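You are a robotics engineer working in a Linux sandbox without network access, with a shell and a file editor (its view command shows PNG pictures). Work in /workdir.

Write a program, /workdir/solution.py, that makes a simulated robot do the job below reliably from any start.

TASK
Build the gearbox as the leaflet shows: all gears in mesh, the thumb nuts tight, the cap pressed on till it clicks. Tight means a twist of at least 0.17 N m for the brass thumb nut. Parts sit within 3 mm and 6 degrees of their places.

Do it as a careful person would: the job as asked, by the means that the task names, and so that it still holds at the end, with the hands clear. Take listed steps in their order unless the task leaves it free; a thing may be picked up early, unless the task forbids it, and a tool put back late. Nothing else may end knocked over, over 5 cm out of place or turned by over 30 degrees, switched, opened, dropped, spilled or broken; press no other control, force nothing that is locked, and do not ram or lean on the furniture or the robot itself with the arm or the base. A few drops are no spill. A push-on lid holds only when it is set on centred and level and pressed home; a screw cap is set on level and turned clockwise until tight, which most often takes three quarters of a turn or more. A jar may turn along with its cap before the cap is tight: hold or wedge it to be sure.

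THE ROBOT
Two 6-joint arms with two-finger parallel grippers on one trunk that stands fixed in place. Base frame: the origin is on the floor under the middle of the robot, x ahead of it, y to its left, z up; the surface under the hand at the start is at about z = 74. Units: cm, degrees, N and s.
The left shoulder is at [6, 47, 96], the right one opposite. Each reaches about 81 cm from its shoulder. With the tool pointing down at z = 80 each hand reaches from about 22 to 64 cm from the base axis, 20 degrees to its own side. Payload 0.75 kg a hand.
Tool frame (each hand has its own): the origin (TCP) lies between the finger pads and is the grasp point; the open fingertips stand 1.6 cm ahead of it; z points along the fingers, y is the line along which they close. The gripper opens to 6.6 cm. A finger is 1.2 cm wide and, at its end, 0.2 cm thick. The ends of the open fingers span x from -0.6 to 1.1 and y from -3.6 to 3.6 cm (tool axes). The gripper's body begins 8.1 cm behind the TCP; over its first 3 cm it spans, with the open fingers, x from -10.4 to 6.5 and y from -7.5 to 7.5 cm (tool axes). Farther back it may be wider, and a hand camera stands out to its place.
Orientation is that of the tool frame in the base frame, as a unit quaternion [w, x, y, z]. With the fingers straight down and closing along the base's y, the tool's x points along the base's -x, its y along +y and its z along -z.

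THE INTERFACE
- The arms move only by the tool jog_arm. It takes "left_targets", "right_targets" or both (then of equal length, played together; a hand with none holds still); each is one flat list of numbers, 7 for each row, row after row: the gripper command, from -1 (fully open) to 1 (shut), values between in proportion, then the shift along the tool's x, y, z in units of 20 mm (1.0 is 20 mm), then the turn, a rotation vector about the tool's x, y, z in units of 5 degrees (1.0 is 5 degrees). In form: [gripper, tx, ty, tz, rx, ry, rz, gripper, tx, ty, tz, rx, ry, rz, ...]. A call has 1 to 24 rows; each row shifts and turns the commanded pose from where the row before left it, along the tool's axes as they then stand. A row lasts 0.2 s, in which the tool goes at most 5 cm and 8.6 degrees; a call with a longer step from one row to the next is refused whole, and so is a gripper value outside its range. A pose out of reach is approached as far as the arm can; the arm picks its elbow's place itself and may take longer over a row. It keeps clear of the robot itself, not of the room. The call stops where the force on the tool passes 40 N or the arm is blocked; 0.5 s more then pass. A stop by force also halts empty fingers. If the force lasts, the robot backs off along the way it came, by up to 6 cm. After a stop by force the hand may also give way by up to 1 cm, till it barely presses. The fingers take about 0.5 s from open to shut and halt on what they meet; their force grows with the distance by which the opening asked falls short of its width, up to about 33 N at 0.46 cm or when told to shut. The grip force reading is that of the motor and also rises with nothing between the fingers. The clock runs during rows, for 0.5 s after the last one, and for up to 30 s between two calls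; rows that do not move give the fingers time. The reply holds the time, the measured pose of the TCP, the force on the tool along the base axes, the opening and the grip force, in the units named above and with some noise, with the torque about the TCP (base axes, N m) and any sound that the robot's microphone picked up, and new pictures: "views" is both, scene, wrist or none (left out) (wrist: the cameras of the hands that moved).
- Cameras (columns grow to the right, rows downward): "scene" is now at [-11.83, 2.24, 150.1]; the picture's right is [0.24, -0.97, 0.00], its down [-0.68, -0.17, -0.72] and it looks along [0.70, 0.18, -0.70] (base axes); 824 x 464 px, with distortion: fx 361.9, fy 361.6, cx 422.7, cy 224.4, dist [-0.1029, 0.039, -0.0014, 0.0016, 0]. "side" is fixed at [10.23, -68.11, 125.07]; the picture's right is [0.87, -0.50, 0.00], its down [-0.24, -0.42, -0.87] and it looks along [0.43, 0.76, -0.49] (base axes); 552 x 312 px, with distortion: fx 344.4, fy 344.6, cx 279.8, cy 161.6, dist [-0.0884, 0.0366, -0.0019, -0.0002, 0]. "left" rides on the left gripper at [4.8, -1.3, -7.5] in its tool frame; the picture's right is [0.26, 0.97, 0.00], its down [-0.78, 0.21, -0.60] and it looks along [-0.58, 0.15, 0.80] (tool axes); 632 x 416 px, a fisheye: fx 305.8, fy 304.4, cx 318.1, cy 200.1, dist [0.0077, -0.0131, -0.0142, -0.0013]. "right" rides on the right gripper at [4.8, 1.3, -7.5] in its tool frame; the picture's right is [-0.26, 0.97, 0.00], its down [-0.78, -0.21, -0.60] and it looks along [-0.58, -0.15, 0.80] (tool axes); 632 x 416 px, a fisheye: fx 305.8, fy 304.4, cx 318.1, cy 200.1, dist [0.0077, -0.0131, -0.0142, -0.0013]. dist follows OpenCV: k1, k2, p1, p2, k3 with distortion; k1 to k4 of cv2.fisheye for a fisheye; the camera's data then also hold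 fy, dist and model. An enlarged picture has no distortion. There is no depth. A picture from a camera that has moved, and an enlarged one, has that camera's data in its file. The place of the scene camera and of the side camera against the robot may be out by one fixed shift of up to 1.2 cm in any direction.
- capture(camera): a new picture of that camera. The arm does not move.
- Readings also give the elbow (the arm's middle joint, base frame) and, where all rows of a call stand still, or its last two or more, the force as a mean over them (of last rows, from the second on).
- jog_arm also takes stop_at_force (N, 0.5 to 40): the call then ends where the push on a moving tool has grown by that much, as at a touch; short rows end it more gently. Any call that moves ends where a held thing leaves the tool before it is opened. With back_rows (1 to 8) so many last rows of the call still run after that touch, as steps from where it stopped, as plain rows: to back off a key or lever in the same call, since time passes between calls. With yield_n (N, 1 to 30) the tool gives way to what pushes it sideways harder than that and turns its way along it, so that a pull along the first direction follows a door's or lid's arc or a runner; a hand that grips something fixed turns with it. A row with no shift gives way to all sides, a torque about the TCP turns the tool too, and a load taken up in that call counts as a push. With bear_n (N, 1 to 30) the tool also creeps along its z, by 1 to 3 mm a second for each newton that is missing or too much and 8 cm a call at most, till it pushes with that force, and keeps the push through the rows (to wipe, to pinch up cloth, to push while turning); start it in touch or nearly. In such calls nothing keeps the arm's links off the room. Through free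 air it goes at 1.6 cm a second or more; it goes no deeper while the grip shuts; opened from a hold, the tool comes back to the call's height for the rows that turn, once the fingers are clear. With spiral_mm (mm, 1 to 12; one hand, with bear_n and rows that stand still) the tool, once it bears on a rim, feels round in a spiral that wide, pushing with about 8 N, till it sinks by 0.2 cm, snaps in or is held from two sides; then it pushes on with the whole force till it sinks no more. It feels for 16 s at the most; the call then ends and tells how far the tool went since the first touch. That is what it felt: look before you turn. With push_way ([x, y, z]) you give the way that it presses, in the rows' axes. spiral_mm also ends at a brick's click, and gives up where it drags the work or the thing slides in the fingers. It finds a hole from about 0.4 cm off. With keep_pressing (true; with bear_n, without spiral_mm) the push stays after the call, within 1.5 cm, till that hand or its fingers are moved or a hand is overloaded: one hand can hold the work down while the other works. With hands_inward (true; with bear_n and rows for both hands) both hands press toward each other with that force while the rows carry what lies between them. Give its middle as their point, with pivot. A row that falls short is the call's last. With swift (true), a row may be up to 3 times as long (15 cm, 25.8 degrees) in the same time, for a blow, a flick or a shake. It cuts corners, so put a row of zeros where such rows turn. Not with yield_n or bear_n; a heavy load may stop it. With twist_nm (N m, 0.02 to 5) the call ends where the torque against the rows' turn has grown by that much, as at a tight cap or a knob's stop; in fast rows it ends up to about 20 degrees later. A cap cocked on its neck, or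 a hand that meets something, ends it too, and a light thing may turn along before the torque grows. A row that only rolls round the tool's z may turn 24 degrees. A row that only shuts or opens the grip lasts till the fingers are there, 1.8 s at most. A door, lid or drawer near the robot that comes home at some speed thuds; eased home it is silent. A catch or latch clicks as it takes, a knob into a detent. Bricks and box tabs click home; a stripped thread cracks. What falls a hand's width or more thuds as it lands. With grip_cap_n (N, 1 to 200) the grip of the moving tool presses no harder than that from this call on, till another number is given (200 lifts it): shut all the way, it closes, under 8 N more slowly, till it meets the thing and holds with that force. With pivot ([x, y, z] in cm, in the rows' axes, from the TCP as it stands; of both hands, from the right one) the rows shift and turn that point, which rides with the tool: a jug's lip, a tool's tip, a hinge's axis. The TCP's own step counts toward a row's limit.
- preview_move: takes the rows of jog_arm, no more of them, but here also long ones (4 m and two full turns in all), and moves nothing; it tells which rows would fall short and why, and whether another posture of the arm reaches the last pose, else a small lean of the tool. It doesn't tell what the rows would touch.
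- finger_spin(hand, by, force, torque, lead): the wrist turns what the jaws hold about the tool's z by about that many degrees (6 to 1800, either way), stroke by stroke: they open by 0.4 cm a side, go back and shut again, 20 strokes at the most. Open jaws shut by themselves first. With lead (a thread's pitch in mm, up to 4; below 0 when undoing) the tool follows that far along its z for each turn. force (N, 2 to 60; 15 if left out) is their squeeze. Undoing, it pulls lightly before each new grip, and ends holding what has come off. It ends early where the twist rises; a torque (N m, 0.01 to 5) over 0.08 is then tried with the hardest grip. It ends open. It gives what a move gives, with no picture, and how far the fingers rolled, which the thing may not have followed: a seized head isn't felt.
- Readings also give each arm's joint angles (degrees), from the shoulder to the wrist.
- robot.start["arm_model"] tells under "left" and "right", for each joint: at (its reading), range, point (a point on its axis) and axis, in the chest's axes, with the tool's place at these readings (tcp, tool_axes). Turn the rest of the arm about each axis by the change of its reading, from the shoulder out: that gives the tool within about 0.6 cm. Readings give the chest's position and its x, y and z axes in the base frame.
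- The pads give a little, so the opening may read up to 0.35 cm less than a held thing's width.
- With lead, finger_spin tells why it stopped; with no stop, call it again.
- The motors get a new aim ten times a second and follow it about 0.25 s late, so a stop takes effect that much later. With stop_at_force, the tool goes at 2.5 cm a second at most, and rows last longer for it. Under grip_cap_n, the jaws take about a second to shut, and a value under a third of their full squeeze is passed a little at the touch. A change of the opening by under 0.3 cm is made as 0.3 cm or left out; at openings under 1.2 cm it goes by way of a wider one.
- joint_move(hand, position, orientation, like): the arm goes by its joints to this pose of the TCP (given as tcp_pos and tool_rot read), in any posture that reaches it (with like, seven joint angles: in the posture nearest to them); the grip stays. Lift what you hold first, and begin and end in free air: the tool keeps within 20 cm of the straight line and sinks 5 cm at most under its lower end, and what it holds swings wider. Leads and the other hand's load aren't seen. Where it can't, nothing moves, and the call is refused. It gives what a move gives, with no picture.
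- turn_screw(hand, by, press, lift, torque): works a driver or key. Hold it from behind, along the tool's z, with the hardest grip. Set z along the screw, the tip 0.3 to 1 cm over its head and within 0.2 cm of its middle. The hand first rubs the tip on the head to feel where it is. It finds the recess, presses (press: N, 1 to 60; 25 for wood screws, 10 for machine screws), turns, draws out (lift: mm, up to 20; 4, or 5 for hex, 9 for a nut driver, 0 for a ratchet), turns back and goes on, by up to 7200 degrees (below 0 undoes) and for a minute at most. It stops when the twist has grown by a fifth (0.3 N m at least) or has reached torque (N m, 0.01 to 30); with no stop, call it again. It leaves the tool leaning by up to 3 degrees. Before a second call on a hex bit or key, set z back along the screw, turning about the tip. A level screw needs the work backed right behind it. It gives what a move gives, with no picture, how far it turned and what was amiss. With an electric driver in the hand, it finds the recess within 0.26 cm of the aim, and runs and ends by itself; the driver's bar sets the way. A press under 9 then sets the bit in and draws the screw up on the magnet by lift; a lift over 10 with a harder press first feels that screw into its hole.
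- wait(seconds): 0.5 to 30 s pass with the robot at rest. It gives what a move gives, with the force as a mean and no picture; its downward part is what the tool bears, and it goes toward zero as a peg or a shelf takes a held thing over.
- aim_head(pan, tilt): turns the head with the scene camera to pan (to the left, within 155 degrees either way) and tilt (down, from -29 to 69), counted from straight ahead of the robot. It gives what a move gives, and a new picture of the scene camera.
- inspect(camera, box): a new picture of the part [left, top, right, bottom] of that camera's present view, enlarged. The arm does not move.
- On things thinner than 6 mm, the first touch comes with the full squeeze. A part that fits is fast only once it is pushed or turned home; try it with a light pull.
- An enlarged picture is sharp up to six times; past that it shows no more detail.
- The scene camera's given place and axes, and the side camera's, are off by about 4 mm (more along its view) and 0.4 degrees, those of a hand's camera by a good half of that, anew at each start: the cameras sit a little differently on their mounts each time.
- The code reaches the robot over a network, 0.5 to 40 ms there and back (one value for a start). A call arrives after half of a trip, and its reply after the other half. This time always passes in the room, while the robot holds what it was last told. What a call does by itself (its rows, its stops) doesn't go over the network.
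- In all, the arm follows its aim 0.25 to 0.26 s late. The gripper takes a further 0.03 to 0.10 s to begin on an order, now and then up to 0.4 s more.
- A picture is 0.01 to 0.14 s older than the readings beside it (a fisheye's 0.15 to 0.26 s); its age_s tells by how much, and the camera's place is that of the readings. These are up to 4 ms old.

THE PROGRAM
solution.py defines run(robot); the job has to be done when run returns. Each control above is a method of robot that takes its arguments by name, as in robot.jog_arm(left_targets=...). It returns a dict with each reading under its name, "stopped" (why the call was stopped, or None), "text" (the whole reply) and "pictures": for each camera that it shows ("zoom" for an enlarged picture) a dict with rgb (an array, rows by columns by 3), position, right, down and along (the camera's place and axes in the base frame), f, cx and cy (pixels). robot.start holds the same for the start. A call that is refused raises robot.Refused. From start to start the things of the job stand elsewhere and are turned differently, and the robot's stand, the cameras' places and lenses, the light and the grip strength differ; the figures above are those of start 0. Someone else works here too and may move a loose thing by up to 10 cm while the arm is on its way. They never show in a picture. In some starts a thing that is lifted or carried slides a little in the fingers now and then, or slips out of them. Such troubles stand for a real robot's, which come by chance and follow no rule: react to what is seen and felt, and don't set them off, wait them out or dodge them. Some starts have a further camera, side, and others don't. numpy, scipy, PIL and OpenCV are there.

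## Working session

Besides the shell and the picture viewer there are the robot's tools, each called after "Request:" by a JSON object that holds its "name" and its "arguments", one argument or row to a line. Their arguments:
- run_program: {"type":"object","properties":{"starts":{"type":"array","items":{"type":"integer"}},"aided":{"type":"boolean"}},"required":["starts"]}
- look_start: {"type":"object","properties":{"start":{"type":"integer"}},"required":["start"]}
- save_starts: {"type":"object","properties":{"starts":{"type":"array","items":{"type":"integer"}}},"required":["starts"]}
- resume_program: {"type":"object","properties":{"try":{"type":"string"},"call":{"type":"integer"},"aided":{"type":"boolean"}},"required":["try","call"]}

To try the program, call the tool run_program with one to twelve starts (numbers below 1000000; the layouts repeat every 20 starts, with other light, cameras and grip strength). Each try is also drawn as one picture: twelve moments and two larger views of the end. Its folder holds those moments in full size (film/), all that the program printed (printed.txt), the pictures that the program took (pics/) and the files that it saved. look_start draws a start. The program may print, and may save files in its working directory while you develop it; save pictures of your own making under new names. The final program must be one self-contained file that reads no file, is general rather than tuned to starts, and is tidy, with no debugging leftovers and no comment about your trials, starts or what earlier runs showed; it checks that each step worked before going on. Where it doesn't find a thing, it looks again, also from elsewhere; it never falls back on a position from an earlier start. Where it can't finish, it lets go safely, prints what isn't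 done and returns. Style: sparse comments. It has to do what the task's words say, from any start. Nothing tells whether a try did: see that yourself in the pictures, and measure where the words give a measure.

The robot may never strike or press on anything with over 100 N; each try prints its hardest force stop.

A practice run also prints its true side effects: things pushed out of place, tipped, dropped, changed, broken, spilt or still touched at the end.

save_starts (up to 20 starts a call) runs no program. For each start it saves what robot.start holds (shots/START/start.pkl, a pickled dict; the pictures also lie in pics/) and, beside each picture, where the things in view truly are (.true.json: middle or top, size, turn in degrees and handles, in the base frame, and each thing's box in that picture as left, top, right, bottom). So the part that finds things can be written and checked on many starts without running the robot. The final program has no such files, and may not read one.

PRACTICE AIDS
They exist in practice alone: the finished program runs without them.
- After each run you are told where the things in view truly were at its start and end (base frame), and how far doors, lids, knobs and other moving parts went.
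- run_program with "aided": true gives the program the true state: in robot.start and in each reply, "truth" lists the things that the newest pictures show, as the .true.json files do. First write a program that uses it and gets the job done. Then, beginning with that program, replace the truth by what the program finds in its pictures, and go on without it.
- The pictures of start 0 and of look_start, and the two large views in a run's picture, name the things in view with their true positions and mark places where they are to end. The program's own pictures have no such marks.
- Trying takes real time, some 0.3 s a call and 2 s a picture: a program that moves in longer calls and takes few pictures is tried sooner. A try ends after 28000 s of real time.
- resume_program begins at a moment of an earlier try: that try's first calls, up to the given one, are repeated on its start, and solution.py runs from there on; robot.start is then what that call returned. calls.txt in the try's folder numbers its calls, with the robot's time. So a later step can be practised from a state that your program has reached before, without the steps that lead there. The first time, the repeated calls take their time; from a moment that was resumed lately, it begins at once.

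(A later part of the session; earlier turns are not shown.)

```bash
cd /workdir && cat src/d_arm.py src/e_table.py src/f_rig.py
```

```text
class Setback(Exception):
    """A step went wrong and has to be tried afresh."""


def tool_down(yaw, lean=0.0):
    """The tool's axes with the camera looking along `yaw` and the fingers leaning that way."""
    return rot(Z * yaw) @ rot(-Y * lean) @ np.diag([-1.0, 1, -1])


def between(A, B, share):
    return pose(A[:3, 3] + share * (B[:3, 3] - A[:3, 3]), A[:3, :3] @ rot(share * rotvec(inv(A) @ B)))


class Chain:
    """The kinematics of one arm's six moving joints."""
    JOINTS = [0, 1, 3, 4, 5, 6]

    def __init__(self, model, chest):
        self.zero = np.array(model['at'])[self.JOINTS]
        self.range = np.array(model['range'])[self.JOINTS]
        self.points = np.array(model['point'])[self.JOINTS] + chest
        self.axes = np.array([a / np.linalg.norm(a) for a in np.array(model['axis'])[self.JOINTS]])
        self.tool = pose(np.array(model['tcp']) + chest, Rotation.from_matrix(np.array(model['tool_axes']).T).as_matrix())
        self.shoulder = self.points[1]
        self.length = norm(self.points[2] - self.points[1]) + norm(self.points[4] - self.points[2])
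        self.hand = norm(self.tool[:3, 3] - self.points[4])
        self.hand_of_roll = np.sign(self.axes[5] @ self.tool[:3, 2])

    def forward(self, q):
        """The tool's pose, its Jacobian and the places of the joints."""
        R, t, axes, points = np.eye(3), np.zeros(3), [], []
        for axis, point, angle in zip(self.axes, self.points, q - self.zero):
            axes.append(R @ axis)
            points.append(R @ point + t)
            R = R @ rot(axis * angle)
            t = points[-1] - R @ point
        T, axes, points = pose(t, R) @ self.tool, np.array(axes), np.array(points)
        return T, np.vstack([np.radians(np.cross(axes, T[:3, 3] - points)).T, axes.T]), points

    def inverse(self, goal, q):
        for _ in range(40):
            T, J, _ = self.forward(q)
            step = np.linalg.solve(J.T @ J + 1e-5 * np.eye(6), J.T @ difference(goal, T))
            q = q + step * min(1, 15 / (np.abs(step).max() + 1e-9))
            if np.abs(step).max() < 1e-3:
                break
        return q

    def stretch(self, T):
        """How far the wrist is from the shoulder with the tool at T."""
        return norm(T[:3, 3] - self.hand * T[:3, 2] - self.shoulder)

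    def wrist(self, T):
        """Roughly how far the wrist is swivelled, bent and rolled with the tool at T."""
        d = T[:3, 3] - self.hand * T[:3, 2] - self.shoulder
        side = heading(bearing_of(d) + 90)
        forearm = rot(side * np.degrees(np.arccos(min(norm(d) / self.length, 1)))) @ d / norm(d)
        hinge = np.cross(forearm, T[:3, 2])
        hinge /= norm(hinge) + 1e-9
        return np.degrees(np.arccos([hinge @ side, forearm @ T[:3, 2], hinge @ T[:3, 1]]))


class Arm:
    """One arm, steered in joint space against the slack that friction gives each joint."""
    STIFFNESS = np.array([3.75, 3.75, 5.4, 1.5, 1.5, 0.25])

    def __init__(self, robot, side):
        self.robot, self.side = robot, side
        self.chain = Chain(robot.start['arm_model'][side], np.array(robot.start['chest position']))
        self.error = np.zeros(15)
        self.slack = np.array([[-0.15, -1.5, -0.3, -0.25, -0.35, -0.25], [0.15, 0.4, 0.45, 0.25, 0.15, 0.25]])
        self.grip, self.held, self.partner, self.clicks = -1.0, None, None, 0
        self.read(robot.start)
        self.lens = robot.start['pictures'][side]
        self.mount = inv(self.told) @ camera_pose(self.lens)
        self.command = self.q.copy()
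        self.sent = self.chain.forward(self.q)[0]

    def read(self, reply):
        self.reply = reply
        self.clicks += any(sound in reply.get('text', '') for sound in ('click', 'snap'))
        self.gap = reply[self.side + '_finger_gap']
        w, x, y, z = reply[self.side + '_tool_rot']
        self.told = pose(reply[self.side + '_tcp_pos'], Rotation.from_quat([x, y, z, w]).as_matrix())
        q = np.array(reply[self.side + '_joint angles'])[Chain.JOINTS]
        T, J, _ = self.chain.forward(q)
        weight = np.repeat([100, 20], 3)
        self.q = q + np.linalg.lstsq(np.vstack([J * weight[:, None], 25 * np.eye(6)]),
                                     np.r_[difference(self.told, T) * weight, np.zeros(6)], rcond=None)[0]

    @property
    def tool(self):
        return pose(self.error[12:]) @ self.chain.forward(self.q + self.error[:6])[0]

    def camera(self, q, error):
        return pose(error[12:]) @ self.chain.forward(q + error[:6])[0] @ nudge(error[6:12]) @ self.mount

    def look(self, point, radius):
        """An enlarged picture of everything within `radius` of `point`."""
        self.send([self.command])
        T = self.camera(self.q, self.error)
        p = apply(inv(T), point)
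        picture = enlarge(self.robot, self.side, self.lens, p / p[2], radius * norm(p) / p[2] ** 2)
        view = View(picture['rgb'], picture['f'], (picture['cx'], picture['cy']), T)
        view.cover(hand_solids(round(self.gap, 1))[:4], self.tool, 0.12)
        return view

    def azimuth(self, p):
        return bearing_of(p - self.chain.shoulder)

    def distance(self, p):
        return np.linalg.norm(p[..., :2] - self.chain.shoulder[:2], axis=-1)

    def stretch(self, T):
        return self.chain.stretch(pose(-self.error[12:]) @ T)

    def open(self, gap):
        self.grip = float(np.clip(1 - gap / 3.3, -1, 1))
        self.send([self.command])

    def shut(self):
        self.grip = 1.0
        self.send([self.command] * 2)

    def joints_for(self, T, near):
        return self.chain.inverse(pose(-self.error[12:]) @ T, near + self.error[:6]) - self.error[:6]

    def jog(self, rows, **stops):
        """Plays rows. A stop makes the measured pose the commanded one, for both arms."""
        reply = self.robot.jog_arm(views='none', **{self.side + '_targets': np.ravel(rows).tolist()}, **stops)
        self.read(reply)
        if reply['stopped'] or 'out of reach' in reply['text']:
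            for arm in [self, self.partner][:2 if reply['stopped'] else 1]:
                arm.read(reply)
                arm.command, arm.sent = arm.q.copy(), arm.told
            raise Setback(reply['stopped'] or 'the arm fell short')

    def send(self, commands):
        rows = []
        for q in commands:
            goal, start = self.chain.forward(q)[0], self.sent
            d = offset(inv(start) @ goal)
            count = int(max(norm(d[:3]) / 4.9, norm(d[3:]) / 8.5)) + 1
            for k in range(count):
                T = between(start, goal, (k + 1) / count)
                rows.append(np.r_[self.grip, offset(inv(self.sent) @ T) / np.repeat([2, 5], 3)])
                self.sent = T
        self.command = np.array(commands[-1])
        for k in range(0, len(rows), 24):
            self.jog(rows[k:k + 24])

    def follow(self, path, gain=0.4):
        """Runs through joint targets, leading each joint by its slack, and learns that slack."""
        command, last, run, commands = self.command, self.q, np.zeros(6), []
        for q in path:
            step = np.where(np.abs(q - last) > 0.08, q - last, 0)
            run = np.where(step * run < 0, 0, run) + step
            command = np.where(step != 0, q + np.where(step > 0, self.slack[1], self.slack[0]), command)
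            last = last + step
            commands.append(command)
        self.send(commands)
        for side, sign in enumerate((-1, 1)):
            self.slack[side] += (run * sign > 0.2) * gain * (command - self.q - self.slack[side])

    def move(self, *goals, pace=3.5):
        path, q, start = [], self.q, self.tool
        for goal in goals:
            d = offset(inv(start) @ goal)
            count = int(max(norm(d[:3]) / pace, norm(d[3:]) / 7.5)) + 1
            for k in range(count):
                q = self.joints_for(between(start, goal, (k + 1) / count), q)
                path.append(q)
            start = goal
        self.follow(path)

    def shift(self, d, rows=1):
        goal = pose(d) @ self.sent
        self.send([self.chain.inverse(between(self.sent, goal, (k + 1) / rows), self.command) for k in range(rows)])

    def jump(self, T):
        q = self.joints_for(T, self.q)
        T = self.chain.forward(q)[0]
        x, y, z, w = Rotation.from_matrix(T[:3, :3]).as_quat()
        self.read(self.robot.joint_move(hand=self.side, position=T[:3, 3].tolist(), orientation=[w, x, y, z],
                                        like=np.insert(q, 2, 0).tolist()))
        self.command, self.sent = q, T

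    def miss(self, point, target):
        """How far beside `target` the shoulder joint alone would lower `point` of the tool, and its height over it."""
        T, J, _ = self.chain.forward(self.q + self.error[:6])
        way = J[:3, 1] + np.cross(np.radians(J[3:, 1]), T[:3, :3] @ point)
        d = target - apply(self.tool, point)
        return d - way * d[2] / way[2], -d[2]

    def line_up(self, goal, point, tolerance, height=1.1):
        """Brings `point` of the tool to rest over the place that it has with the tool at `goal`."""
        target = apply(goal, point)
        slope = Z + heading(self.azimuth(target)) * (self.chain.shoulder[2] - target[2]) / self.distance(target)
        hover = pose(height * slope) @ goal
        for _ in range(4):
            if self.miss(point, target)[1] < height + 0.8:
                self.move(pose(1.5 * Z) @ hover, pace=1.5)
            self.move(hover, pace=1.5)
            for count in range(16):
                miss, over = self.miss(point, target)
                log('   line', miss[:2] * 10, round(over * 10, 1))  #dbg
                if over < 0.06:
                    break
                if over > height + 0.6:
                    self.shift(miss - (over - height) * slope)
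                elif norm(miss) < tolerance + 0.006 * count:
                    return
                else:
                    self.shift(miss * min(1, 0.5 + 0.04 / norm(miss)))
            height += 0.2
        raise Setback('the hand does not come to rest in line')

    def over(self, goal, point):
        return (apply(self.tool, point) - apply(goal, point))[2]

    def dip(self, goal, point, spare, beyond, tries=5):
        """Lowers `point` to within `spare` of its height at `goal` by the shoulder alone, which keeps it in line."""
        middle, play = self.slack.mean(0), 0.2 * np.ptp(self.slack, axis=0)
        command = self.q + np.clip(self.command - self.q, middle - play, middle + play)
        command[1], drop = self.command[1], -self.chain.forward(self.q)[1][2, 1]
        for _ in range(tries):
            over = self.over(goal, point)
            if over < spare:
                break
            most = self.q[1] + self.slack[1, 1] + (over + beyond) / drop + 1.0
            command[1] = min(command[1] + max(over + beyond, 0.3) / drop, max(most, command[1] + 0.1))
            self.send([command])
        log(' dip', (apply(self.tool, point) - apply(goal, point)) * 10)  #dbg
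        return self.over(goal, point)

    def mesh(self, goal, point):
        """Lowers a gear a little beyond `goal` and rolls it to and fro while its teeth rest on those of its mates."""
        self.dip(goal, point, -0.17, 0.3, 3)
        for turn in (4, -8, 12, -16, 8):
            if self.over(goal, point) < -0.17:
                break
            self.creep(turn)
            log('   jiggle', turn, (apply(self.tool, point) - apply(goal, point)) * 10)  #dbg

    def push(self, goal, point, force):
        """Shifts `point` toward its place at `goal`, with each joint wound up for a plumb push of `force` on top."""
        q = self.joints_for(pose(apply(goal, point) - apply(self.tool, point)) @ self.tool, self.q)
        share = np.clip((q - self.q) / 0.4, -1, 1)
        share[1] = 1
        torque = np.degrees(self.chain.forward(q)[1][2]) / 100 * force
        command = q + self.slack.mean(0) + np.ptp(self.slack, axis=0) / 2 * share - torque / self.STIFFNESS
        self.send(np.linspace(self.command, command, 3)[1:])

    def lower(self, goal, point, force, stride=0.6, stray=1.0):
        """Goes straight down to `goal`, pushing up to `force` on what resists. Gives how far short it ends."""
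        push, step, short = 0.0, stride, self.over(goal, point)
        for _ in range(24):
            if short < 0.08 or norm((apply(self.tool, point) - apply(goal, point))[:2]) > stray:
                break
            self.push(pose(max(short - step, -0.1) * Z) @ goal, point, push)
            before, short = short, self.over(goal, point)
            log('   lower', push, (apply(self.tool, point) - apply(goal, point)) * 10, self.reply[self.side + '_contact_force'])  #dbg
            step = stride if before - short > min(0.25, stride / 2) else 0.1
            if before - short < 0.1:
                if push >= force or self.reply[self.side + '_contact_force'][2] > 34:
                    break
                push = min(push + 3, force)
        return short

    def relax(self):
        self.send(np.linspace(self.command, self.q + self.slack.mean(0), 3)[1:])

    def rise(self, height):
        self.move(pose(1.2 * Z) @ self.tool, pose(height * Z) @ self.tool, pace=1.5)

    def roll_rows(self, angle, step=23.9):
        """Rows that turn the last joint alone to `angle`, clockwise as seen along the fingers."""
        turn = angle - self.command[5] * self.chain.hand_of_roll
        count = int(abs(turn) / step) + 1
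        self.sent = self.sent @ pose(yaw=turn)
        self.command = np.r_[self.command[:5], angle * self.chain.hand_of_roll]
        return [[self.grip, 0, 0, 0, 0, 0, turn / count / 5]] * count

    def regrip(self, angle, gap):
        """Opens, rolls to `angle` and shuts."""
        self.grip, still = 1 - gap / 3.3, [0] * 6
        self.jog([[self.grip] + still] + self.roll_rows(angle) + [[self.grip] + still, [1.0] + still])
        self.grip = 1.0

    def creep(self, turn):
        """Rolls on a little and gives the torque."""
        self.jog(self.roll_rows(self.command[5] * self.chain.hand_of_roll + turn))
        return self.reply[self.side + '_wrist_torque'][2]


def opened(mask, rows, columns):
    return cv2.morphologyEx(np.uint8(mask), cv2.MORPH_OPEN, np.ones((rows, columns), np.uint8))


class Chart:
    """A picture of the table redrawn as seen from straight above."""
    CELL, CORNER, SIZE = 0.25, np.array([18.0, -60.0]), (230, 480)
    # hue and its tolerance, least and most saturation, least and most brightness against the table
    TINTS = dict(base=(0, 180, 0, 0.2, 0.3, 0.92), ring=(222, 22, 0.25, 1, 0.3, 9), cover=(0, 180, 0, 0.18, 1.0, 9),
                 sun=(44, 14, 0.62, 1, 0.3, 9), planet=(19, 12, 0.4, 1, 0.3, 9), crank=(0, 14, 0.25, 1, 0.5, 9),
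                 bearing=(0, 16, 0.27, 1, 0.55, 9), cap=(130, 40, 0.2, 1, 0.3, 9), nut=(39, 16, 0.66, 1, 0.3, 9))

    def __init__(self, view, table):
        self.view, self.table = view, table
        self.cells = np.moveaxis(np.indices(self.SIZE), 0, -1) * self.CELL + self.CORNER
        self.smooth = cv2.GaussianBlur(view.rgb, (0, 0), 1.0)
        self.wood = np.median(self.colours(0)[60:160, 160:360].reshape(-1, 3), 0)
        self.leaflet = self.behind_leaflets()
        bare = self.tinted(0, 38, 13, 0.11, 0.62, 0.5, 1.25) | self.tinted(0, 0, 180, 0, 0.2, 0.93, 1.25)
        labels = cv2.connectedComponents(opened(bare & ~self.leaflet, 5, 5), connectivity=4)[1]
        self.bare = labels == np.bincount(labels[60:160, 160:360].ravel(), minlength=2)[1:].argmax() + 1

    def colours(self, height):
        uv = self.view.project(np.dstack([self.cells, np.full(self.SIZE, self.table + height)]))
        return cv2.remap(self.smooth, np.float32(uv), None, cv2.INTER_LINEAR)

    def tinted(self, height, hue, tolerance, pale, vivid, dark, bright):
        balanced = np.float32(self.colours(height) / self.wood * (1, 0.89, 0.71))
        h, s, v = cv2.split(cv2.cvtColor(balanced, cv2.COLOR_RGB2HSV))
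        return (np.abs(wrap(h - hue)) <= tolerance) & (s >= pale) & (s <= vivid) & (v > dark) & (v < bright)

    def behind_leaflets(self):
        """The cells beyond the long thin shadows at the leaflets' feet."""
        dark = np.uint8(self.tinted(0, 0, 180, 0, 1, 0.01, 0.45) & (self.cells[..., 0] > 48))
        lines = cv2.HoughLinesP(dark - opened(dark, 8, 8), 1, np.pi / 360, 60, minLineLength=72, maxLineGap=5)
        feet = np.zeros(self.SIZE, np.uint8)
        for u0, v0, u1, v1 in [] if lines is None else lines.reshape(-1, 4):
            if abs(v1 - v0) < 0.2 * abs(u1 - u0):
                more = np.array([u1 - u0, v1 - v0]) / np.hypot(u1 - u0, v1 - v0) * 30
                cv2.line(feet, np.int32((u0, v0) - more).tolist(), np.int32((u1, v1) + more).tolist(), 1)
        return np.maximum.accumulate(feet) > 0

    def at(self, grid, points):
        cell = np.rint((points - self.CORNER) / self.CELL).astype(int).clip(0, np.array(self.SIZE) - 1)
        return grid[cell[..., 0], cell[..., 1]]

    def raster(self, outlines, margin):
        mask = np.zeros(self.SIZE, np.uint8)
        for outline in outlines:
            hull = cv2.convexHull(np.int32((np.asarray(outline)[:, :2] - self.CORNER)[:, ::-1] / self.CELL))
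            cv2.fillPoly(mask, [hull], 1)
            cv2.polylines(mask, [hull], True, 1, int(2 * margin / self.CELL) + 1)
        return mask > 0

    def clutter(self, known, area):
        """Points on the highest things that would fit the patches which no `known` points explain."""
        eye = self.view.T[:3, 3]
        shadows = [np.vstack([P, eye + (P - eye) * (self.table - eye[2]) / (P[:, 2:] - eye[2])]) for P in known]
        patch = opened(~self.bare & ~self.leaflet & ~self.raster(shadows, 1.3) & area, 7, 7)
        points, standing = [np.zeros((0, 3))], patch > 0
        for height in np.arange(1, 16, 2.0):
            k = (eye[2] - self.table) / (eye[2] - self.table - height)
            cell = np.float32((eye[:2] + (self.cells - eye[:2]) * k - self.CORNER) / self.CELL)
            standing &= cv2.remap(patch, cell[..., 1], cell[..., 0], cv2.INTER_NEAREST) > 0
            cells = self.cells[::4, ::4][standing[::4, ::4]]
            points.append(np.c_[cells, np.full(len(cells), self.table + height + 0.5)])
        feet = self.cells[:, ::6][np.diff(self.leaflet[:, ::6], axis=0, prepend=False)]
        points += [np.c_[feet + (0.35 * height, 0), np.full(len(feet), self.table + height)] for height in range(1, 30, 2)]
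        return np.vstack(points)

    def candidates(self, kind, foot, taken):
        """Middles of the patches that have the part's colour and size, the likeliest first."""
        shape = SHAPES[kind]
        mask = np.float32(self.tinted(foot + min(shape.height, 1.2), *self.TINTS[kind]))
        n = int((1.3 * shape.radius + 1) / self.CELL)
        r = np.hypot(*np.indices((2 * n + 1, 2 * n + 1)) - n) / n
        score = cv2.GaussianBlur(cv2.filter2D(mask, -1, (1 - 2 * r ** 2) * (r < 1) / n ** 2), (0, 0), 1.5)
        peaks = (score == cv2.dilate(score, np.ones((n | 1, n | 1), np.uint8))) & (score > 0.02)
        rim = (r > 0.75) & (r < 1)
        peaks &= (cv2.filter2D(np.float32(self.bare), -1, rim / rim.sum()) > (0.08 if foot else 0.4)) & ~self.leaflet
        for centre, radius in taken:
            peaks &= np.linalg.norm(self.cells - centre[:2], axis=2) > radius
        ranked = sorted(zip(self.cells[peaks], score[peaks]), key=lambda peak: -peak[1])
        return [(np.r_[p, self.table + foot], s) for p, s in ranked]

    def find(self, kind, count, foot=0.0, taken=()):
        """Poses of up to `count` upright parts of one kind, outside the circles `taken`."""
        shape, period, fits, found = SHAPES[kind], PERIODS[kind], [], []
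        for p, tint in self.candidates(kind, foot, taken)[:2 * count + 5]:
            guesses = [pose(p, yaw=a) @ pose(-shape.middle) for a in np.arange(0, max(period, 1), min(6, period / 4) or 1)]
            view = self.view.crop(p + Z * shape.height / 2, shape.radius + shape.height / 2 + 2.5)
            sigma = [1, 1, 1 if kind == 'base' else 0.01, 0.3, 0.3, 5 if period else 0.01]
            fit = view.locate(alone(kind), guesses, 2.2 if shape.radius > 2 else 1.2, sigma, level=True)
            fits.append((fit.support + 0.3 * min(tint, 0.5), fit.T))
        for quality, T in sorted(fits, key=lambda fit: -fit[0]):
            if quality > 0.55 and all(norm(T[:3, 3] - other[:3, 3]) > 1.5 for other in found):
                found.append(T)
        return found[:count]


class Rig:
    """A Kalman filter over both arms' joint and camera errors and the pose of the gearbox base."""
    SPREAD = np.array([1.2, 0.5, 0.5, 3.3, 2.2, 3.5, 0.2, 0.2, 0.2, 0.3, 0.3, 0.3, 0.5, 0.4, 0.15])

    def __init__(self, arms, base):
        self.arms = arms
        self.state = np.r_[np.zeros(30), base[:3, 3], yaw_of(base)]
        self.covariance = np.diag(np.r_[self.SPREAD, self.SPREAD, 1, 1, 1, 1] ** 2)
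        self.random = np.random.default_rng(0)

    def errors(self, arm, state):
        return state[15 * self.arms.index(arm):][:15]

    @property
    def base(self):
        return pose(self.state[30:33], yaw=self.state[33])

    def loosen(self, shift, turn):
        self.covariance[30:, 30:] += np.diag([shift, shift, 0, turn]) ** 2

    def update(self, predict, measured, information):
        noise = np.linalg.inv(information + 1e-3 * np.eye(6)) + np.diag(np.repeat([0.02, 0.06], 3) ** 2)
        x, back = self.state, inv(measured)
        for _ in range(4):
            miss = offset(back @ predict(x))
            H = np.column_stack([(offset(back @ predict(x + e)) - miss) * 100 for e in np.eye(34) / 100])
            gain = self.covariance @ H.T @ np.linalg.inv(H @ self.covariance @ H.T + noise)
            x = self.state - gain @ (miss + H @ (self.state - x))
        self.state, self.covariance = x, self.covariance - gain @ H @ self.covariance
        self.covariance = (self.covariance + self.covariance.T) / 2
        for arm in self.arms:
            arm.error = self.errors(arm, x)

    def see_base(self, arm, view, parts, others=()):
        """Finds the base with `parts` on it in a hand camera's picture and learns from it."""
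        def predict(x):
            return inv(arm.camera(arm.q, self.errors(arm, x))) @ pose(x[30:33], yaw=x[33])

        expected = view.T @ predict(self.state)
        guesses = [view.T @ predict(x) for x in self.random.multivariate_normal(self.state, self.covariance, 200)]
        shift, turn = np.std([offset(inv(expected) @ T) for T in guesses], 0).reshape(2, 3).max(1)
        guesses = [expected] + guesses[:int(6 * turn ** 2)]
        sigma = np.repeat([0.3 + shift, 1 + turn], 3)
        reaches = (14, 12, 9, 9, 6, 4, 3, 2) if turn > 1 else (9, 6, 4, 3, 2)
        fits = [view.refine(parts, T, sigma, others, reaches=reaches)
                for T in view.search(parts, guesses, min(0.6 + 2 * shift, 4), others, keep=8 if turn > 1 else 2)]
        fit = best_of(fits)
        if 0.15 < fit.support < 0.5:
            turned = [fit.T @ pose(yaw=a) for a in range(-30, 31, 3)]
            other = best_of(view.refine(parts, T, sigma, others) for T in turned)
            fit = other if other.support > fit.support + 0.06 else fit
        if fit.support < 0.33:
            return None
        self.update(predict, inv(view.T) @ fit.T, fit.information)
        self.fit = fit  #dbg
        view.T = arm.camera(arm.q, arm.error)
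        return fit.support

    def see_fingers(self, arm, view):
        parts = [(finger, np.eye(4)) for finger in fingers(arm.gap)]
        view.masked[:] = 0
        fit = view.locate(parts, [arm.tool], 0.8, np.repeat([0.3, 0.5], 3))
        self.fit = fit  #dbg
        if fit.support > 0.4:
            self.update(lambda x: inv(nudge(self.errors(arm, x)[6:12]) @ arm.mount), inv(view.T) @ fit.T, fit.information)
        return fit.support
```

```bash
cd /workdir && cat src/g_bench.py
```

```text
COUNTS = dict(ring=1, cover=1, sun=1, crank=1, planet=3, bearing=4, cap=1, nut=3)
WIDTHS = dict(bearing=2.2, ring=1.43, planet=2.2, sun=1.9, cover=1.58, nut=2.35, crank=2.6, cap=2.0)
PINCH = np.array([0.3, 0, TIP])
TABLE, PEDESTAL = 74.0, 1.2
HEAD_AIMS = ((0, 55), (14, 50), (-14, 50))
LEANS = (0, 7, 14, 20, 25, 30)
PLATFORM = np.array([(x, y, z + 4 * (abs(y) > 38)) for y in np.arange(-60, 60, 1.5)
                     for x, z in ((17.6, 79), (17.6, 81), (17.6, 83.4), (15.6, 83.4), (13, 83.4), (10, 83.4))])
Plan = namedtuple('Plan', 'cost arm hand target')


def grips(kind):
    """Where the fingertips may take a part, as poses in its frame; they close along y."""
    if kind == 'ring':
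        return [pose(5.885 * heading(a) + 0.45 * Z, yaw=a + side) for a in range(5, 360, 10) for side in (90, -90)]
    if kind == 'cover':
        return [pose(2.5 * heading(a) + 1.3 * Z, yaw=a + side) for a in (0, 120, 240) for side in (0, 180)]
    if kind == 'crank':
        return [pose(0.15 * Z, yaw=side + a) for side in (0, 180) for a in (0, 15, -15)]
    height = dict(bearing=0.05, planet=1.35, sun=3.4, nut=0.25, cap=0.25)[kind]
    return [pose(height * Z, yaw=a) for a in range(0, 360, 15)]


def hand_on(grip, lean):
    return grip @ pose(0.4 * abs(np.sin(np.radians(lean))) * Z, tool_down(0, lean)) @ pose(-PINCH)


def tool_yaw(T):
    return bearing_of(T[:3, 1]) - 90


def turns(T, period):
    return [T @ pose(yaw=a) for a in range(0, 360, period or 15)]


def effort(distance):
    """Roughly how awkward it is to work that far from a shoulder."""
    return (np.maximum(distance - 52, 0) / 8) ** 2 + np.maximum(distance - 63, 0) ** 2 / 2


def cheapest(option):
    return option[0]


def outside(outline, points):
    """How far points lie outside the convex hull of an outline, seen from above."""
    sides = ConvexHull(outline[:, :2]).equations
    return (points[:, :2] @ sides[:, :2].T + sides[:, 2]).max(1)


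class Part:
    """A part and its pose: on the table while loose, on the base once fitted."""

    def __init__(self, kind, T):
        self.kind, self.T, self.origin, self.shape = kind, T, T, SHAPES[kind]

    @property
    def place(self):
        return self.T[:3, 3]

    @property
    def points(self):
        return apply(self.T, self.shape.points[::3])


class Bench:
    """What lies where, and how the arms get about, look, take and let go."""

    def __init__(self, robot):
        self.robot = robot
        self.arms = [Arm(robot, 'left'), Arm(robot, 'right')]
        self.arms[0].partner, self.arms[1].partner = self.arms[::-1]
        self.loose, self.fitted, self.clutter = [], [], np.zeros((0, 3))
        self.rig = self.busy = self.strip = self.load = self.pending = self.seat = self.head_error = None

    @property
    def table(self):
        return self.rig.base[2, 3]

    @property
    def assembly(self):
        return alone('base') + [(part.shape, part.T) for part in self.fitted]

    @property
    def landmarks(self):
        """The assembly, with only those edges that keep their places on the base."""
        return alone('base') + [(LANDMARKS[part.kind], part.T) for part in self.fitted]

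    def of_kind(self, kind):
        return [part for part in self.fitted if part.kind == kind]

    def assembly_points(self):
        return np.vstack([apply(self.rig.base @ T, shape.points[::2]) for shape, T in self.assembly])

    def surroundings(self, skip=None):
        return np.vstack([PLATFORM, self.clutter] + [part.points for part in self.loose if part is not skip])

    def obstacles(self, skip=None):
        pending = [apply(self.rig.base, self.pending.points)] if self.pending and not skip else []
        return np.vstack([self.assembly_points(), self.surroundings(skip)] + pending)

    def rest_pose(self, arm):
        return pose((20, np.sign(arm.chain.shoulder[1]) * 40, 105), tool_down(0))

    def use(self, arm):
        """Clears the other arm out of the way."""
        if self.busy not in (None, arm):
            self.travel(self.busy, self.rest_pose(self.busy))
        self.busy = arm

    def start(self):
        """Finds the base, learns the errors of both arms on it and surveys the table."""
        for arm in self.arms:
            arm.jump(self.rest_pose(arm))
        self.busy = None
        for aim in HEAD_AIMS:
            view = panorama(self.robot, *aim)
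            found = Chart(view, TABLE).find('base', 1)
            if found:
                break
        else:
            raise Setback('the base is not to be seen')
        self.rig = Rig(self.arms, found[0])
        for arm in self.arms:
            self.calibrate(arm)
        self.use(None)
        view = panorama(self.robot, *aim)
        self.head_error = self.rig.base @ inv(self.find_base(view).T)
        self.survey(view)

    def calibrate(self, arm):
        self.use(arm)
        arm.grip, middle, seen = -0.3, self.rig.base[:3, 3] + Z, 0
        azimuth = arm.azimuth(middle)
        for turn, lean in [(0, 25), (35, 24), (-35, 24), (0, 6)] * 2:
            poses = [pose(middle - back * heading(azimuth + 0.6 * turn) + 14 * Z, tool_down(azimuth + turn, lean))
                     for back in range(7, 30)]
            arm.move(min(poses, key=lambda T: arm.stretch(T) > 56))
            seen += self.rig.see_base(arm, arm.look(middle, 11), self.assembly) is not None
            if seen == 4:
                break
        else:
            raise Setback('the hand camera does not find the base')
        arm.open(2.4)
        support = self.rig.see_fingers(arm, arm.look(apply(arm.tool, (0.3, 0, 0.5)), 3.2))
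        log('calibrated', arm.side, seen, round(support, 2), arm.error, self.rig.state[30:])  #dbg

    def find_base(self, view):
        """Fits the base, with what is on it, to a picture of the head camera."""
        base = self.rig.base
        view, sigma = view.crop(base[:3, 3], 24), [1, 1, 1 if self.head_error is None else 0.1, 0.3, 0.3, 5]
        near = view.locate(self.assembly, [base @ pose(yaw=a) for a in (-3, 0, 3)], 2.5, sigma, level=True)
        far = view.locate(self.assembly, [base @ pose(yaw=a) for a in range(-60, 61, 3)], 12, sigma, level=True, keep=6)
        log(' find_base', near.support, far.support, difference(near.T, base), difference(far.T, base))  #dbg
        return far if far.support > near.support + 0.05 else near

    def survey(self, view=None, aim=HEAD_AIMS[0]):
        """Finds the base and all that lies loose on the table."""
        if view is None:
            self.use(None)
            view = panorama(self.robot, *aim)
        view.T = self.head_error @ view.T
        fit = self.find_base(view)
        moved = difference(fit.T, self.rig.base)
        if fit.support > 0.3 and (norm(moved[:2]) > 0.7 or abs(moved[5]) > 2):
            self.rig.state[30:] += moved[[0, 1, 2, 5]] * (1, 1, 0, 1)
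            self.rig.loosen(0.5, 2)
        chart, self.loose = Chart(view, self.table), []
        taken = [(self.rig.base[:3, 3], 7.5)]
        for kind, count in COUNTS.items():
            count -= len(self.of_kind(kind))
            for T in chart.find(kind, count, PEDESTAL * (kind == 'bearing'), taken) if count else []:
                self.loose.append(Part(kind, T))
                taken.append((T[:3, 3], min(SHAPES[kind].radius, 2) + 0.5))
        known = [self.assembly_points()] + [part.points for part in self.loose]
        if self.strip is None:
            spots = [part.place for part in self.loose if part.kind == 'bearing']
            self.strip = np.vstack([np.c_[circle(2.3, p, 8), np.full(8, self.table)] for p in spots])
            self.top = chart.raster([np.vstack(known)], 0)
        area = chart.raster([np.vstack([chart.cells[self.top] + (0, y) for y in (0, 22)])], 1)
        self.clutter = chart.clutter(known + [self.strip], area)
        self.chart = chart
        log('survey', [(p.kind, p.place[:2].round(1).tolist()) for p in self.loose])  #dbg

    def clearance(self, T, solids, points):
        near = points[np.abs(points[:, :2] - T[:2, 3]).max(1) < 20]
        P = apply(inv(T), near[near[:, 2] > min(apply(T, s.corners)[:, 2].min() for s in solids) - 0.05])
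        return min(solid.distance(P).min() for solid in solids) if len(P) else 9.0

    def strain(self, arm, T, gap, points):
        """How awkward a pose of the tool is: far out, twisted or close to things."""
        stretch = arm.stretch(T)
        if stretch > 59 or abs(wrap(tool_yaw(T) - arm.azimuth(T[:3, 3]))) > 140:
            return np.inf
        swivel, bend, roll = arm.chain.wrist(T)
        if swivel > 75 or bend < 13 or roll > 150:
            return np.inf
        room = self.clearance(T, hand_solids(round(gap, 1)), points)
        posture = max(stretch - 53, 0) ** 2 / 8 + (max(25 - bend, 0) / 8) ** 2 + (swivel / 90) ** 2 + 0.3 * (roll / 90) ** 2
        return posture + 0.3 * max(1.5 - room, 0) + 8 * max(0.45 - room, 0)

    def plan(self, part, targets):
        """The least awkward way to take a part and to bring it to one of the target poses."""
        points, width, known = self.obstacles(part), WIDTHS[part.kind], {}

        def strain(arm, T, gap):
            key = (arm.side, gap, np.rint(T * 50 + 0.123).astype(int).tobytes())
            if key not in known:
                known[key] = self.strain(arm, T, gap, points)
            return known[key]

        best = Plan(np.inf, None, None, None)
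        for arm in self.arms:
            for lean in LEANS:
                for hand in [hand_on(grip, lean) for grip in grips(part.kind)]:
                    first = 0.6 * (lean / 20) ** 2 + strain(arm, part.T @ hand, width + 1.3)
                    for target in targets if first < best.cost else []:
                        cost = first + strain(arm, target @ hand, width + 0.7)
                        if cost < best.cost:
                            best = Plan(cost, arm, hand, target)
        return best

    def travel(self, arm, goal):
        """Up, across and down to `goal`, no higher than needed."""
        start, points = arm.tool, self.obstacles(self.load)
        solids = hand_solids(round(max(arm.gap, 3.3 * (1 - arm.grip)), 1))
        if self.load:
            edges = self.load.shape.points
            solids = solids + [Solid(apply(arm.held, np.vstack([edges, edges * (1, 1, 0)])[::3]))]
        a, b = (wrap(tool_yaw(T) - arm.azimuth(T[:3, 3])) for T in (start, goal))
        swing = b - a + wrap(arm.azimuth(goal[:3, 3]) - arm.azimuth(start[:3, 3]))
        untwisted = pose(goal[:3, 3], rot(-swing * Z) @ goal[:3, :3])
        way = []
        for share in np.linspace(0, 1, 4 * int(max(norm(goal[:3, 3] - start[:3, 3]) / 3.4, abs(swing) / 7.2)) + 5):
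            T = between(start, untwisted, share)
            way.append(pose(T[:3, 3], rot(share * swing * Z) @ T[:3, :3]))
        for level in min(start[2, 3], goal[2, 3]) + np.arange(0, 30, 1.0):
            raised = [pose(max(level - T[2, 3], 0) * Z) @ T for T in way]
            if all(self.clearance(pose(-1.4 * Z) @ T, solids, points) > 0.9 for T in raised[::-1]):
                break
        log(' travel', arm.side, goal[:3, 3], 'level', round(level, 1))  #dbg
        arm.move(raised[0], *raised[::4], goal)

    def see_base(self, arm, others=()):
        self.rig.loosen(0.3, 1.5)
        view = arm.look(self.rig.base[:3, 3] + 2.5 * Z, 7.5)
        before = self.rig.base  #dbg
        support = self.rig.see_base(arm, view, self.landmarks, others)
        log(' base', support, difference(self.rig.base, before)[[0, 1, 5]])  #dbg
        snap('base', view, self.landmarks, self.rig.base, others)  #dbg
        if support is None:
            raise Setback('the base is not where it was')
        return view

    def spot(self, arm, part):
        """Measures a loose part with the hand camera."""
        shape, period = part.shape, PERIODS[part.kind]
        view = arm.look(apply(part.T, shape.middle + Z * shape.height / 2), max(shape.radius, shape.height / 2) + 1.6)
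        guesses = [part.T @ pose(yaw=a) for a in (np.arange(-12, 13, 2) if period else [0])]
        if part.kind == 'bearing':
            head = self.chart.view
            guesses = [pose(head.on_level(head.project(part.place), self.table + foot)) for foot in (0, PEDESTAL)]
        fit = view.locate(alone(part.kind), guesses, 1.5, [0.5, 0.5, 0.15, 0.3, 0.3, 4 if period else 0.01], level=True, keep=4)
        log(' spot', part.kind, round(fit.support, 2), difference(fit.T, part.T))  #dbg
        snap('spot', view, alone(part.kind), fit.T)  #dbg
        if fit.support < 0.4:
            raise Setback(f'the {part.kind} is not where it was')
        part.T = pose(fit.T[:3, 3], yaw=yaw_of(fit.T))

    def take(self, arm, goal, width, height=1.1):
        """Brings the tool down to `goal` and closes the fingers on something that wide."""
        arm.line_up(goal, PINCH, 0.09, height)
        if arm.dip(goal, PINCH, 0.2, -0.05) > 0.4:
            raise Setback('the fingers do not get down')
        arm.shut()
        log(' gap', arm.gap, (apply(arm.tool, PINCH) - apply(goal, PINCH)) * 10)  #dbg
        if not -0.5 < arm.gap - width < 0.35:
            raise Setback('the fingers missed')

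    def pick(self, part, plan):
        arm, width = plan.arm, WIDTHS[part.kind]
        log('PICK', part.kind, part.place, 'cost', plan.cost, arm.side, 'lean', tilt_of(-plan.hand), 'stretch', arm.stretch(part.T @ plan.hand), arm.stretch(plan.target @ plan.hand))  #dbg
        self.use(arm)
        roomy = self.clearance(part.T @ plan.hand, hand_solids(round(width + 2.2, 1)), self.obstacles(part)) > 0.6
        arm.grip = 1 - (width + (2.2 if roomy else 1.3)) / 3.3
        self.travel(arm, pose(4.5 * Z) @ part.T @ plan.hand)
        self.spot(arm, part)
        self.take(arm, part.T @ plan.hand, width, np.clip(part.shape.layers[0].z1 + 0.5, 1.2, 1.9))
        self.grasped(plan, part)
        arm.move(pose(2.5 * Z) @ arm.tool, pace=1.5)

    def grasped(self, plan, part):
        plan.arm.held = inv(plan.arm.tool) @ part.T
        plan.arm.held[1, 3] = inv(plan.hand)[1, 3]
        self.load = part

    def in_hand(self, arm):
        """Measures how the load sits in the fingers."""
        kind, shape = self.load.kind, self.load.shape
        view = arm.look(apply(arm.tool @ arm.held, shape.middle + Z * shape.height / 2), max(shape.radius, shape.height / 2) + 0.8)
        swings = [(0, a, 0) for a in (-8, -4, 0, 4, 8)] + [(a, 0, 0) for a in (-6, -3, 3, 6)]
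        guesses = [arm.tool @ pose(PINCH, rot(swing)) @ pose(-PINCH) @ arm.held for swing in swings]
        guesses += [arm.tool @ arm.held @ pose(yaw=a) for a in (-12, -8, -4, 4, 8, 12) if PERIODS[kind]]
        sigma = [0.2, 0.2, 0.15, 3, 3, 4 if PERIODS[kind] else 0.01]
        fit = view.locate(alone(kind), guesses, 0.6, sigma, keep=5)
        if fit.support < 0.47:
            swings = self.rig.random.normal(size=(300, 3)) * (4, 14, 6)
            guesses = [arm.tool @ pose(PINCH, rot(swing)) @ pose(-PINCH) @ arm.held for swing in swings]
            other = view.locate(alone(kind), guesses, 1.2, np.multiply(sigma, 2), keep=15)
            fit = other if other.support > fit.support + 0.04 else fit
        log(' hand', kind, round(fit.support, 2), arm.gap, difference(inv(arm.tool) @ fit.T, arm.held))  #dbg
        snap('hand', view, alone(kind), fit.T)  #dbg
        if fit.support < 0.35:
            raise Setback(f'the {kind} has slipped')
        turn = yaw_of(inv(arm.tool @ arm.held) @ fit.T)
        arm.held = inv(arm.tool) @ fit.T @ pose(yaw=wrap(turn, PERIODS[kind] or 1) - turn)

    def release(self, arm):
        arm.relax()
        arm.open(arm.gap + 1.0)
        self.load = None
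        arm.rise(4.5)

    def put_down(self, arm, T):
        part = self.load
        self.travel(arm, pose(2 * Z) @ T @ inv(arm.held))
        with suppress(Setback):
            self.in_hand(arm)
        arm.lower(pose(-0.1 * Z) @ T @ inv(arm.held), arm.held[:3, 3], 6)
        rest = arm.tool @ arm.held
        part.T = pose(np.r_[rest[:2, 3], self.table], yaw=yaw_of(rest))
        self.release(arm)

    def free_spots(self, part, goal, keep_off=()):
        """Bare places from which a part is easily brought to `goal`, the best first, as a cost and the poses that fit."""
        chart, shape, cells = self.chart, part.shape, self.chart.cells.reshape(-1, 2)
        room = cKDTree(np.vstack([self.obstacles(part), self.strip])[:, :2]).query(cells, distance_upper_bound=5)[0]
        room = np.min([room] + [outside(outline, cells) for outline in keep_off], 0).reshape(chart.SIZE)
        usable = cv2.erode(np.uint8(chart.bare), np.ones((5, 5), np.uint8)) & cv2.dilate(np.uint8(self.top), np.ones((25, 25), np.uint8))
        room = np.where(usable, room, 0)
        spots = chart.cells[::4, ::4][room[::4, ::4] > 1.2]
        ways = [pose(yaw=yaw_of(part.T) + a) @ pose(-shape.middle) for a in range(0, 360, 15)]
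        outline = shape.points[ConvexHull(shape.points[:, :2]).vertices] - shape.middle
        area = np.vstack([outline * k for k in (0.35, 0.7, 1)]) + shape.middle
        rooms = np.array([chart.at(room, spots[:, None] + apply(T, area)[:, :2]).min(1) for T in ways])
        there = np.min([effort(np.maximum(arm.distance(spots), arm.distance(part.place))) for arm in self.arms], 0)
        onward = np.min([effort(np.maximum(arm.distance(spots), arm.distance(goal))) for arm in self.arms], 0)
        cost = there + onward + np.maximum(4.5 - rooms.max(0), 0) ** 2 / 5 + np.maximum(28 - spots[:, 0], 0) / 4
        cost += np.linalg.norm(spots - part.place[:2], axis=1) / 40
        best, chosen = [], []
        for k in np.argsort(cost):
            if rooms[:, k].max() > 1.0 and len(best) < 5 and all(norm(spots[k] - other) > 3 for other in chosen):
                least = max(1.0, min(rooms[:, k].max() - 1, 2.5))
                best.append((cost[k], [pose(np.r_[spots[k], self.table]) @ T for T, r in zip(ways, rooms[:, k]) if r > least]))
                chosen.append(spots[k])
        return best

    def relay(self, part, goal, keep_off=()):
        """Sets a part down where it is out of the way and in easy reach."""
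        options = [(cost, self.plan(part, targets)) for cost, targets in self.free_spots(part, goal, keep_off)]
        cost, plan = min([(cost + plan.cost, plan) for cost, plan in options], key=cheapest, default=(np.inf, None))
        if cost > 30:
            return False
        log('RELAY', part.kind, plan.target[:2, 3], cost)  #dbg
        self.pick(part, plan)
        self.put_down(plan.arm, plan.target)
        return True

    def park(self, arm):
        """Sets the load down on the nearest bare place."""
        part, points = self.load, self.obstacles(self.load)
        origin, part.T = pose(np.r_[part.origin[:2, 3], self.table], yaw=yaw_of(part.origin)), arm.tool @ arm.held
        spots = self.free_spots(part, self.rig.base[:3, 3]) + [(20 * (part.kind == 'bearing') + 2, turns(origin, PERIODS[part.kind]))]
        cost, T = min([(cost + self.strain(arm, T @ inv(arm.held), arm.gap + 1, points), T)
                       for cost, targets in spots for T in targets], key=cheapest)
        if cost == np.inf:
            raise Setback(f'there is no place for the {part.kind}')
        self.put_down(arm, T)

    def back_off(self, arm, carrying):
        with suppress(Setback):
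            arm.relax()
        if arm is self.busy and not carrying and arm.grip > 0.9:
            with suppress(Setback):
                arm.open(arm.gap + 0.8)
        away = (arm is not self.busy) * 4 * heading(bearing_of(arm.tool[:3, 3] - self.rig.base[:3, 3]))
        for pace in (1.5, 4.5, 4.5) if arm.tool[2, 3] < self.table + 14 else ():
            with suppress(Setback):
                arm.move(pose(max(pace - 0.2, 0) * Z) @ arm.tool, pose(6 * Z + away) @ arm.tool, pace=pace)
                break

    def withdraw(self):
        """Empties both hands and takes them away from the work, wherever they are."""
        for arm in sorted(self.arms, key=lambda arm: arm is self.busy):
            carrying = arm is self.busy and self.load is not None and arm.gap > WIDTHS[self.load.kind] / 2
            if arm is self.busy and not carrying:
                self.load = None
            if self.rig and (carrying or norm(arm.tool[:3, 3] - self.rest_pose(arm)[:3, 3]) > 4):
                self.back_off(arm, carrying)
                if carrying:
                    self.park(arm)
                with suppress(Setback):
                    self.travel(arm, self.rest_pose(arm))
            arm.jump(self.rest_pose(arm))
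        self.busy = None
```

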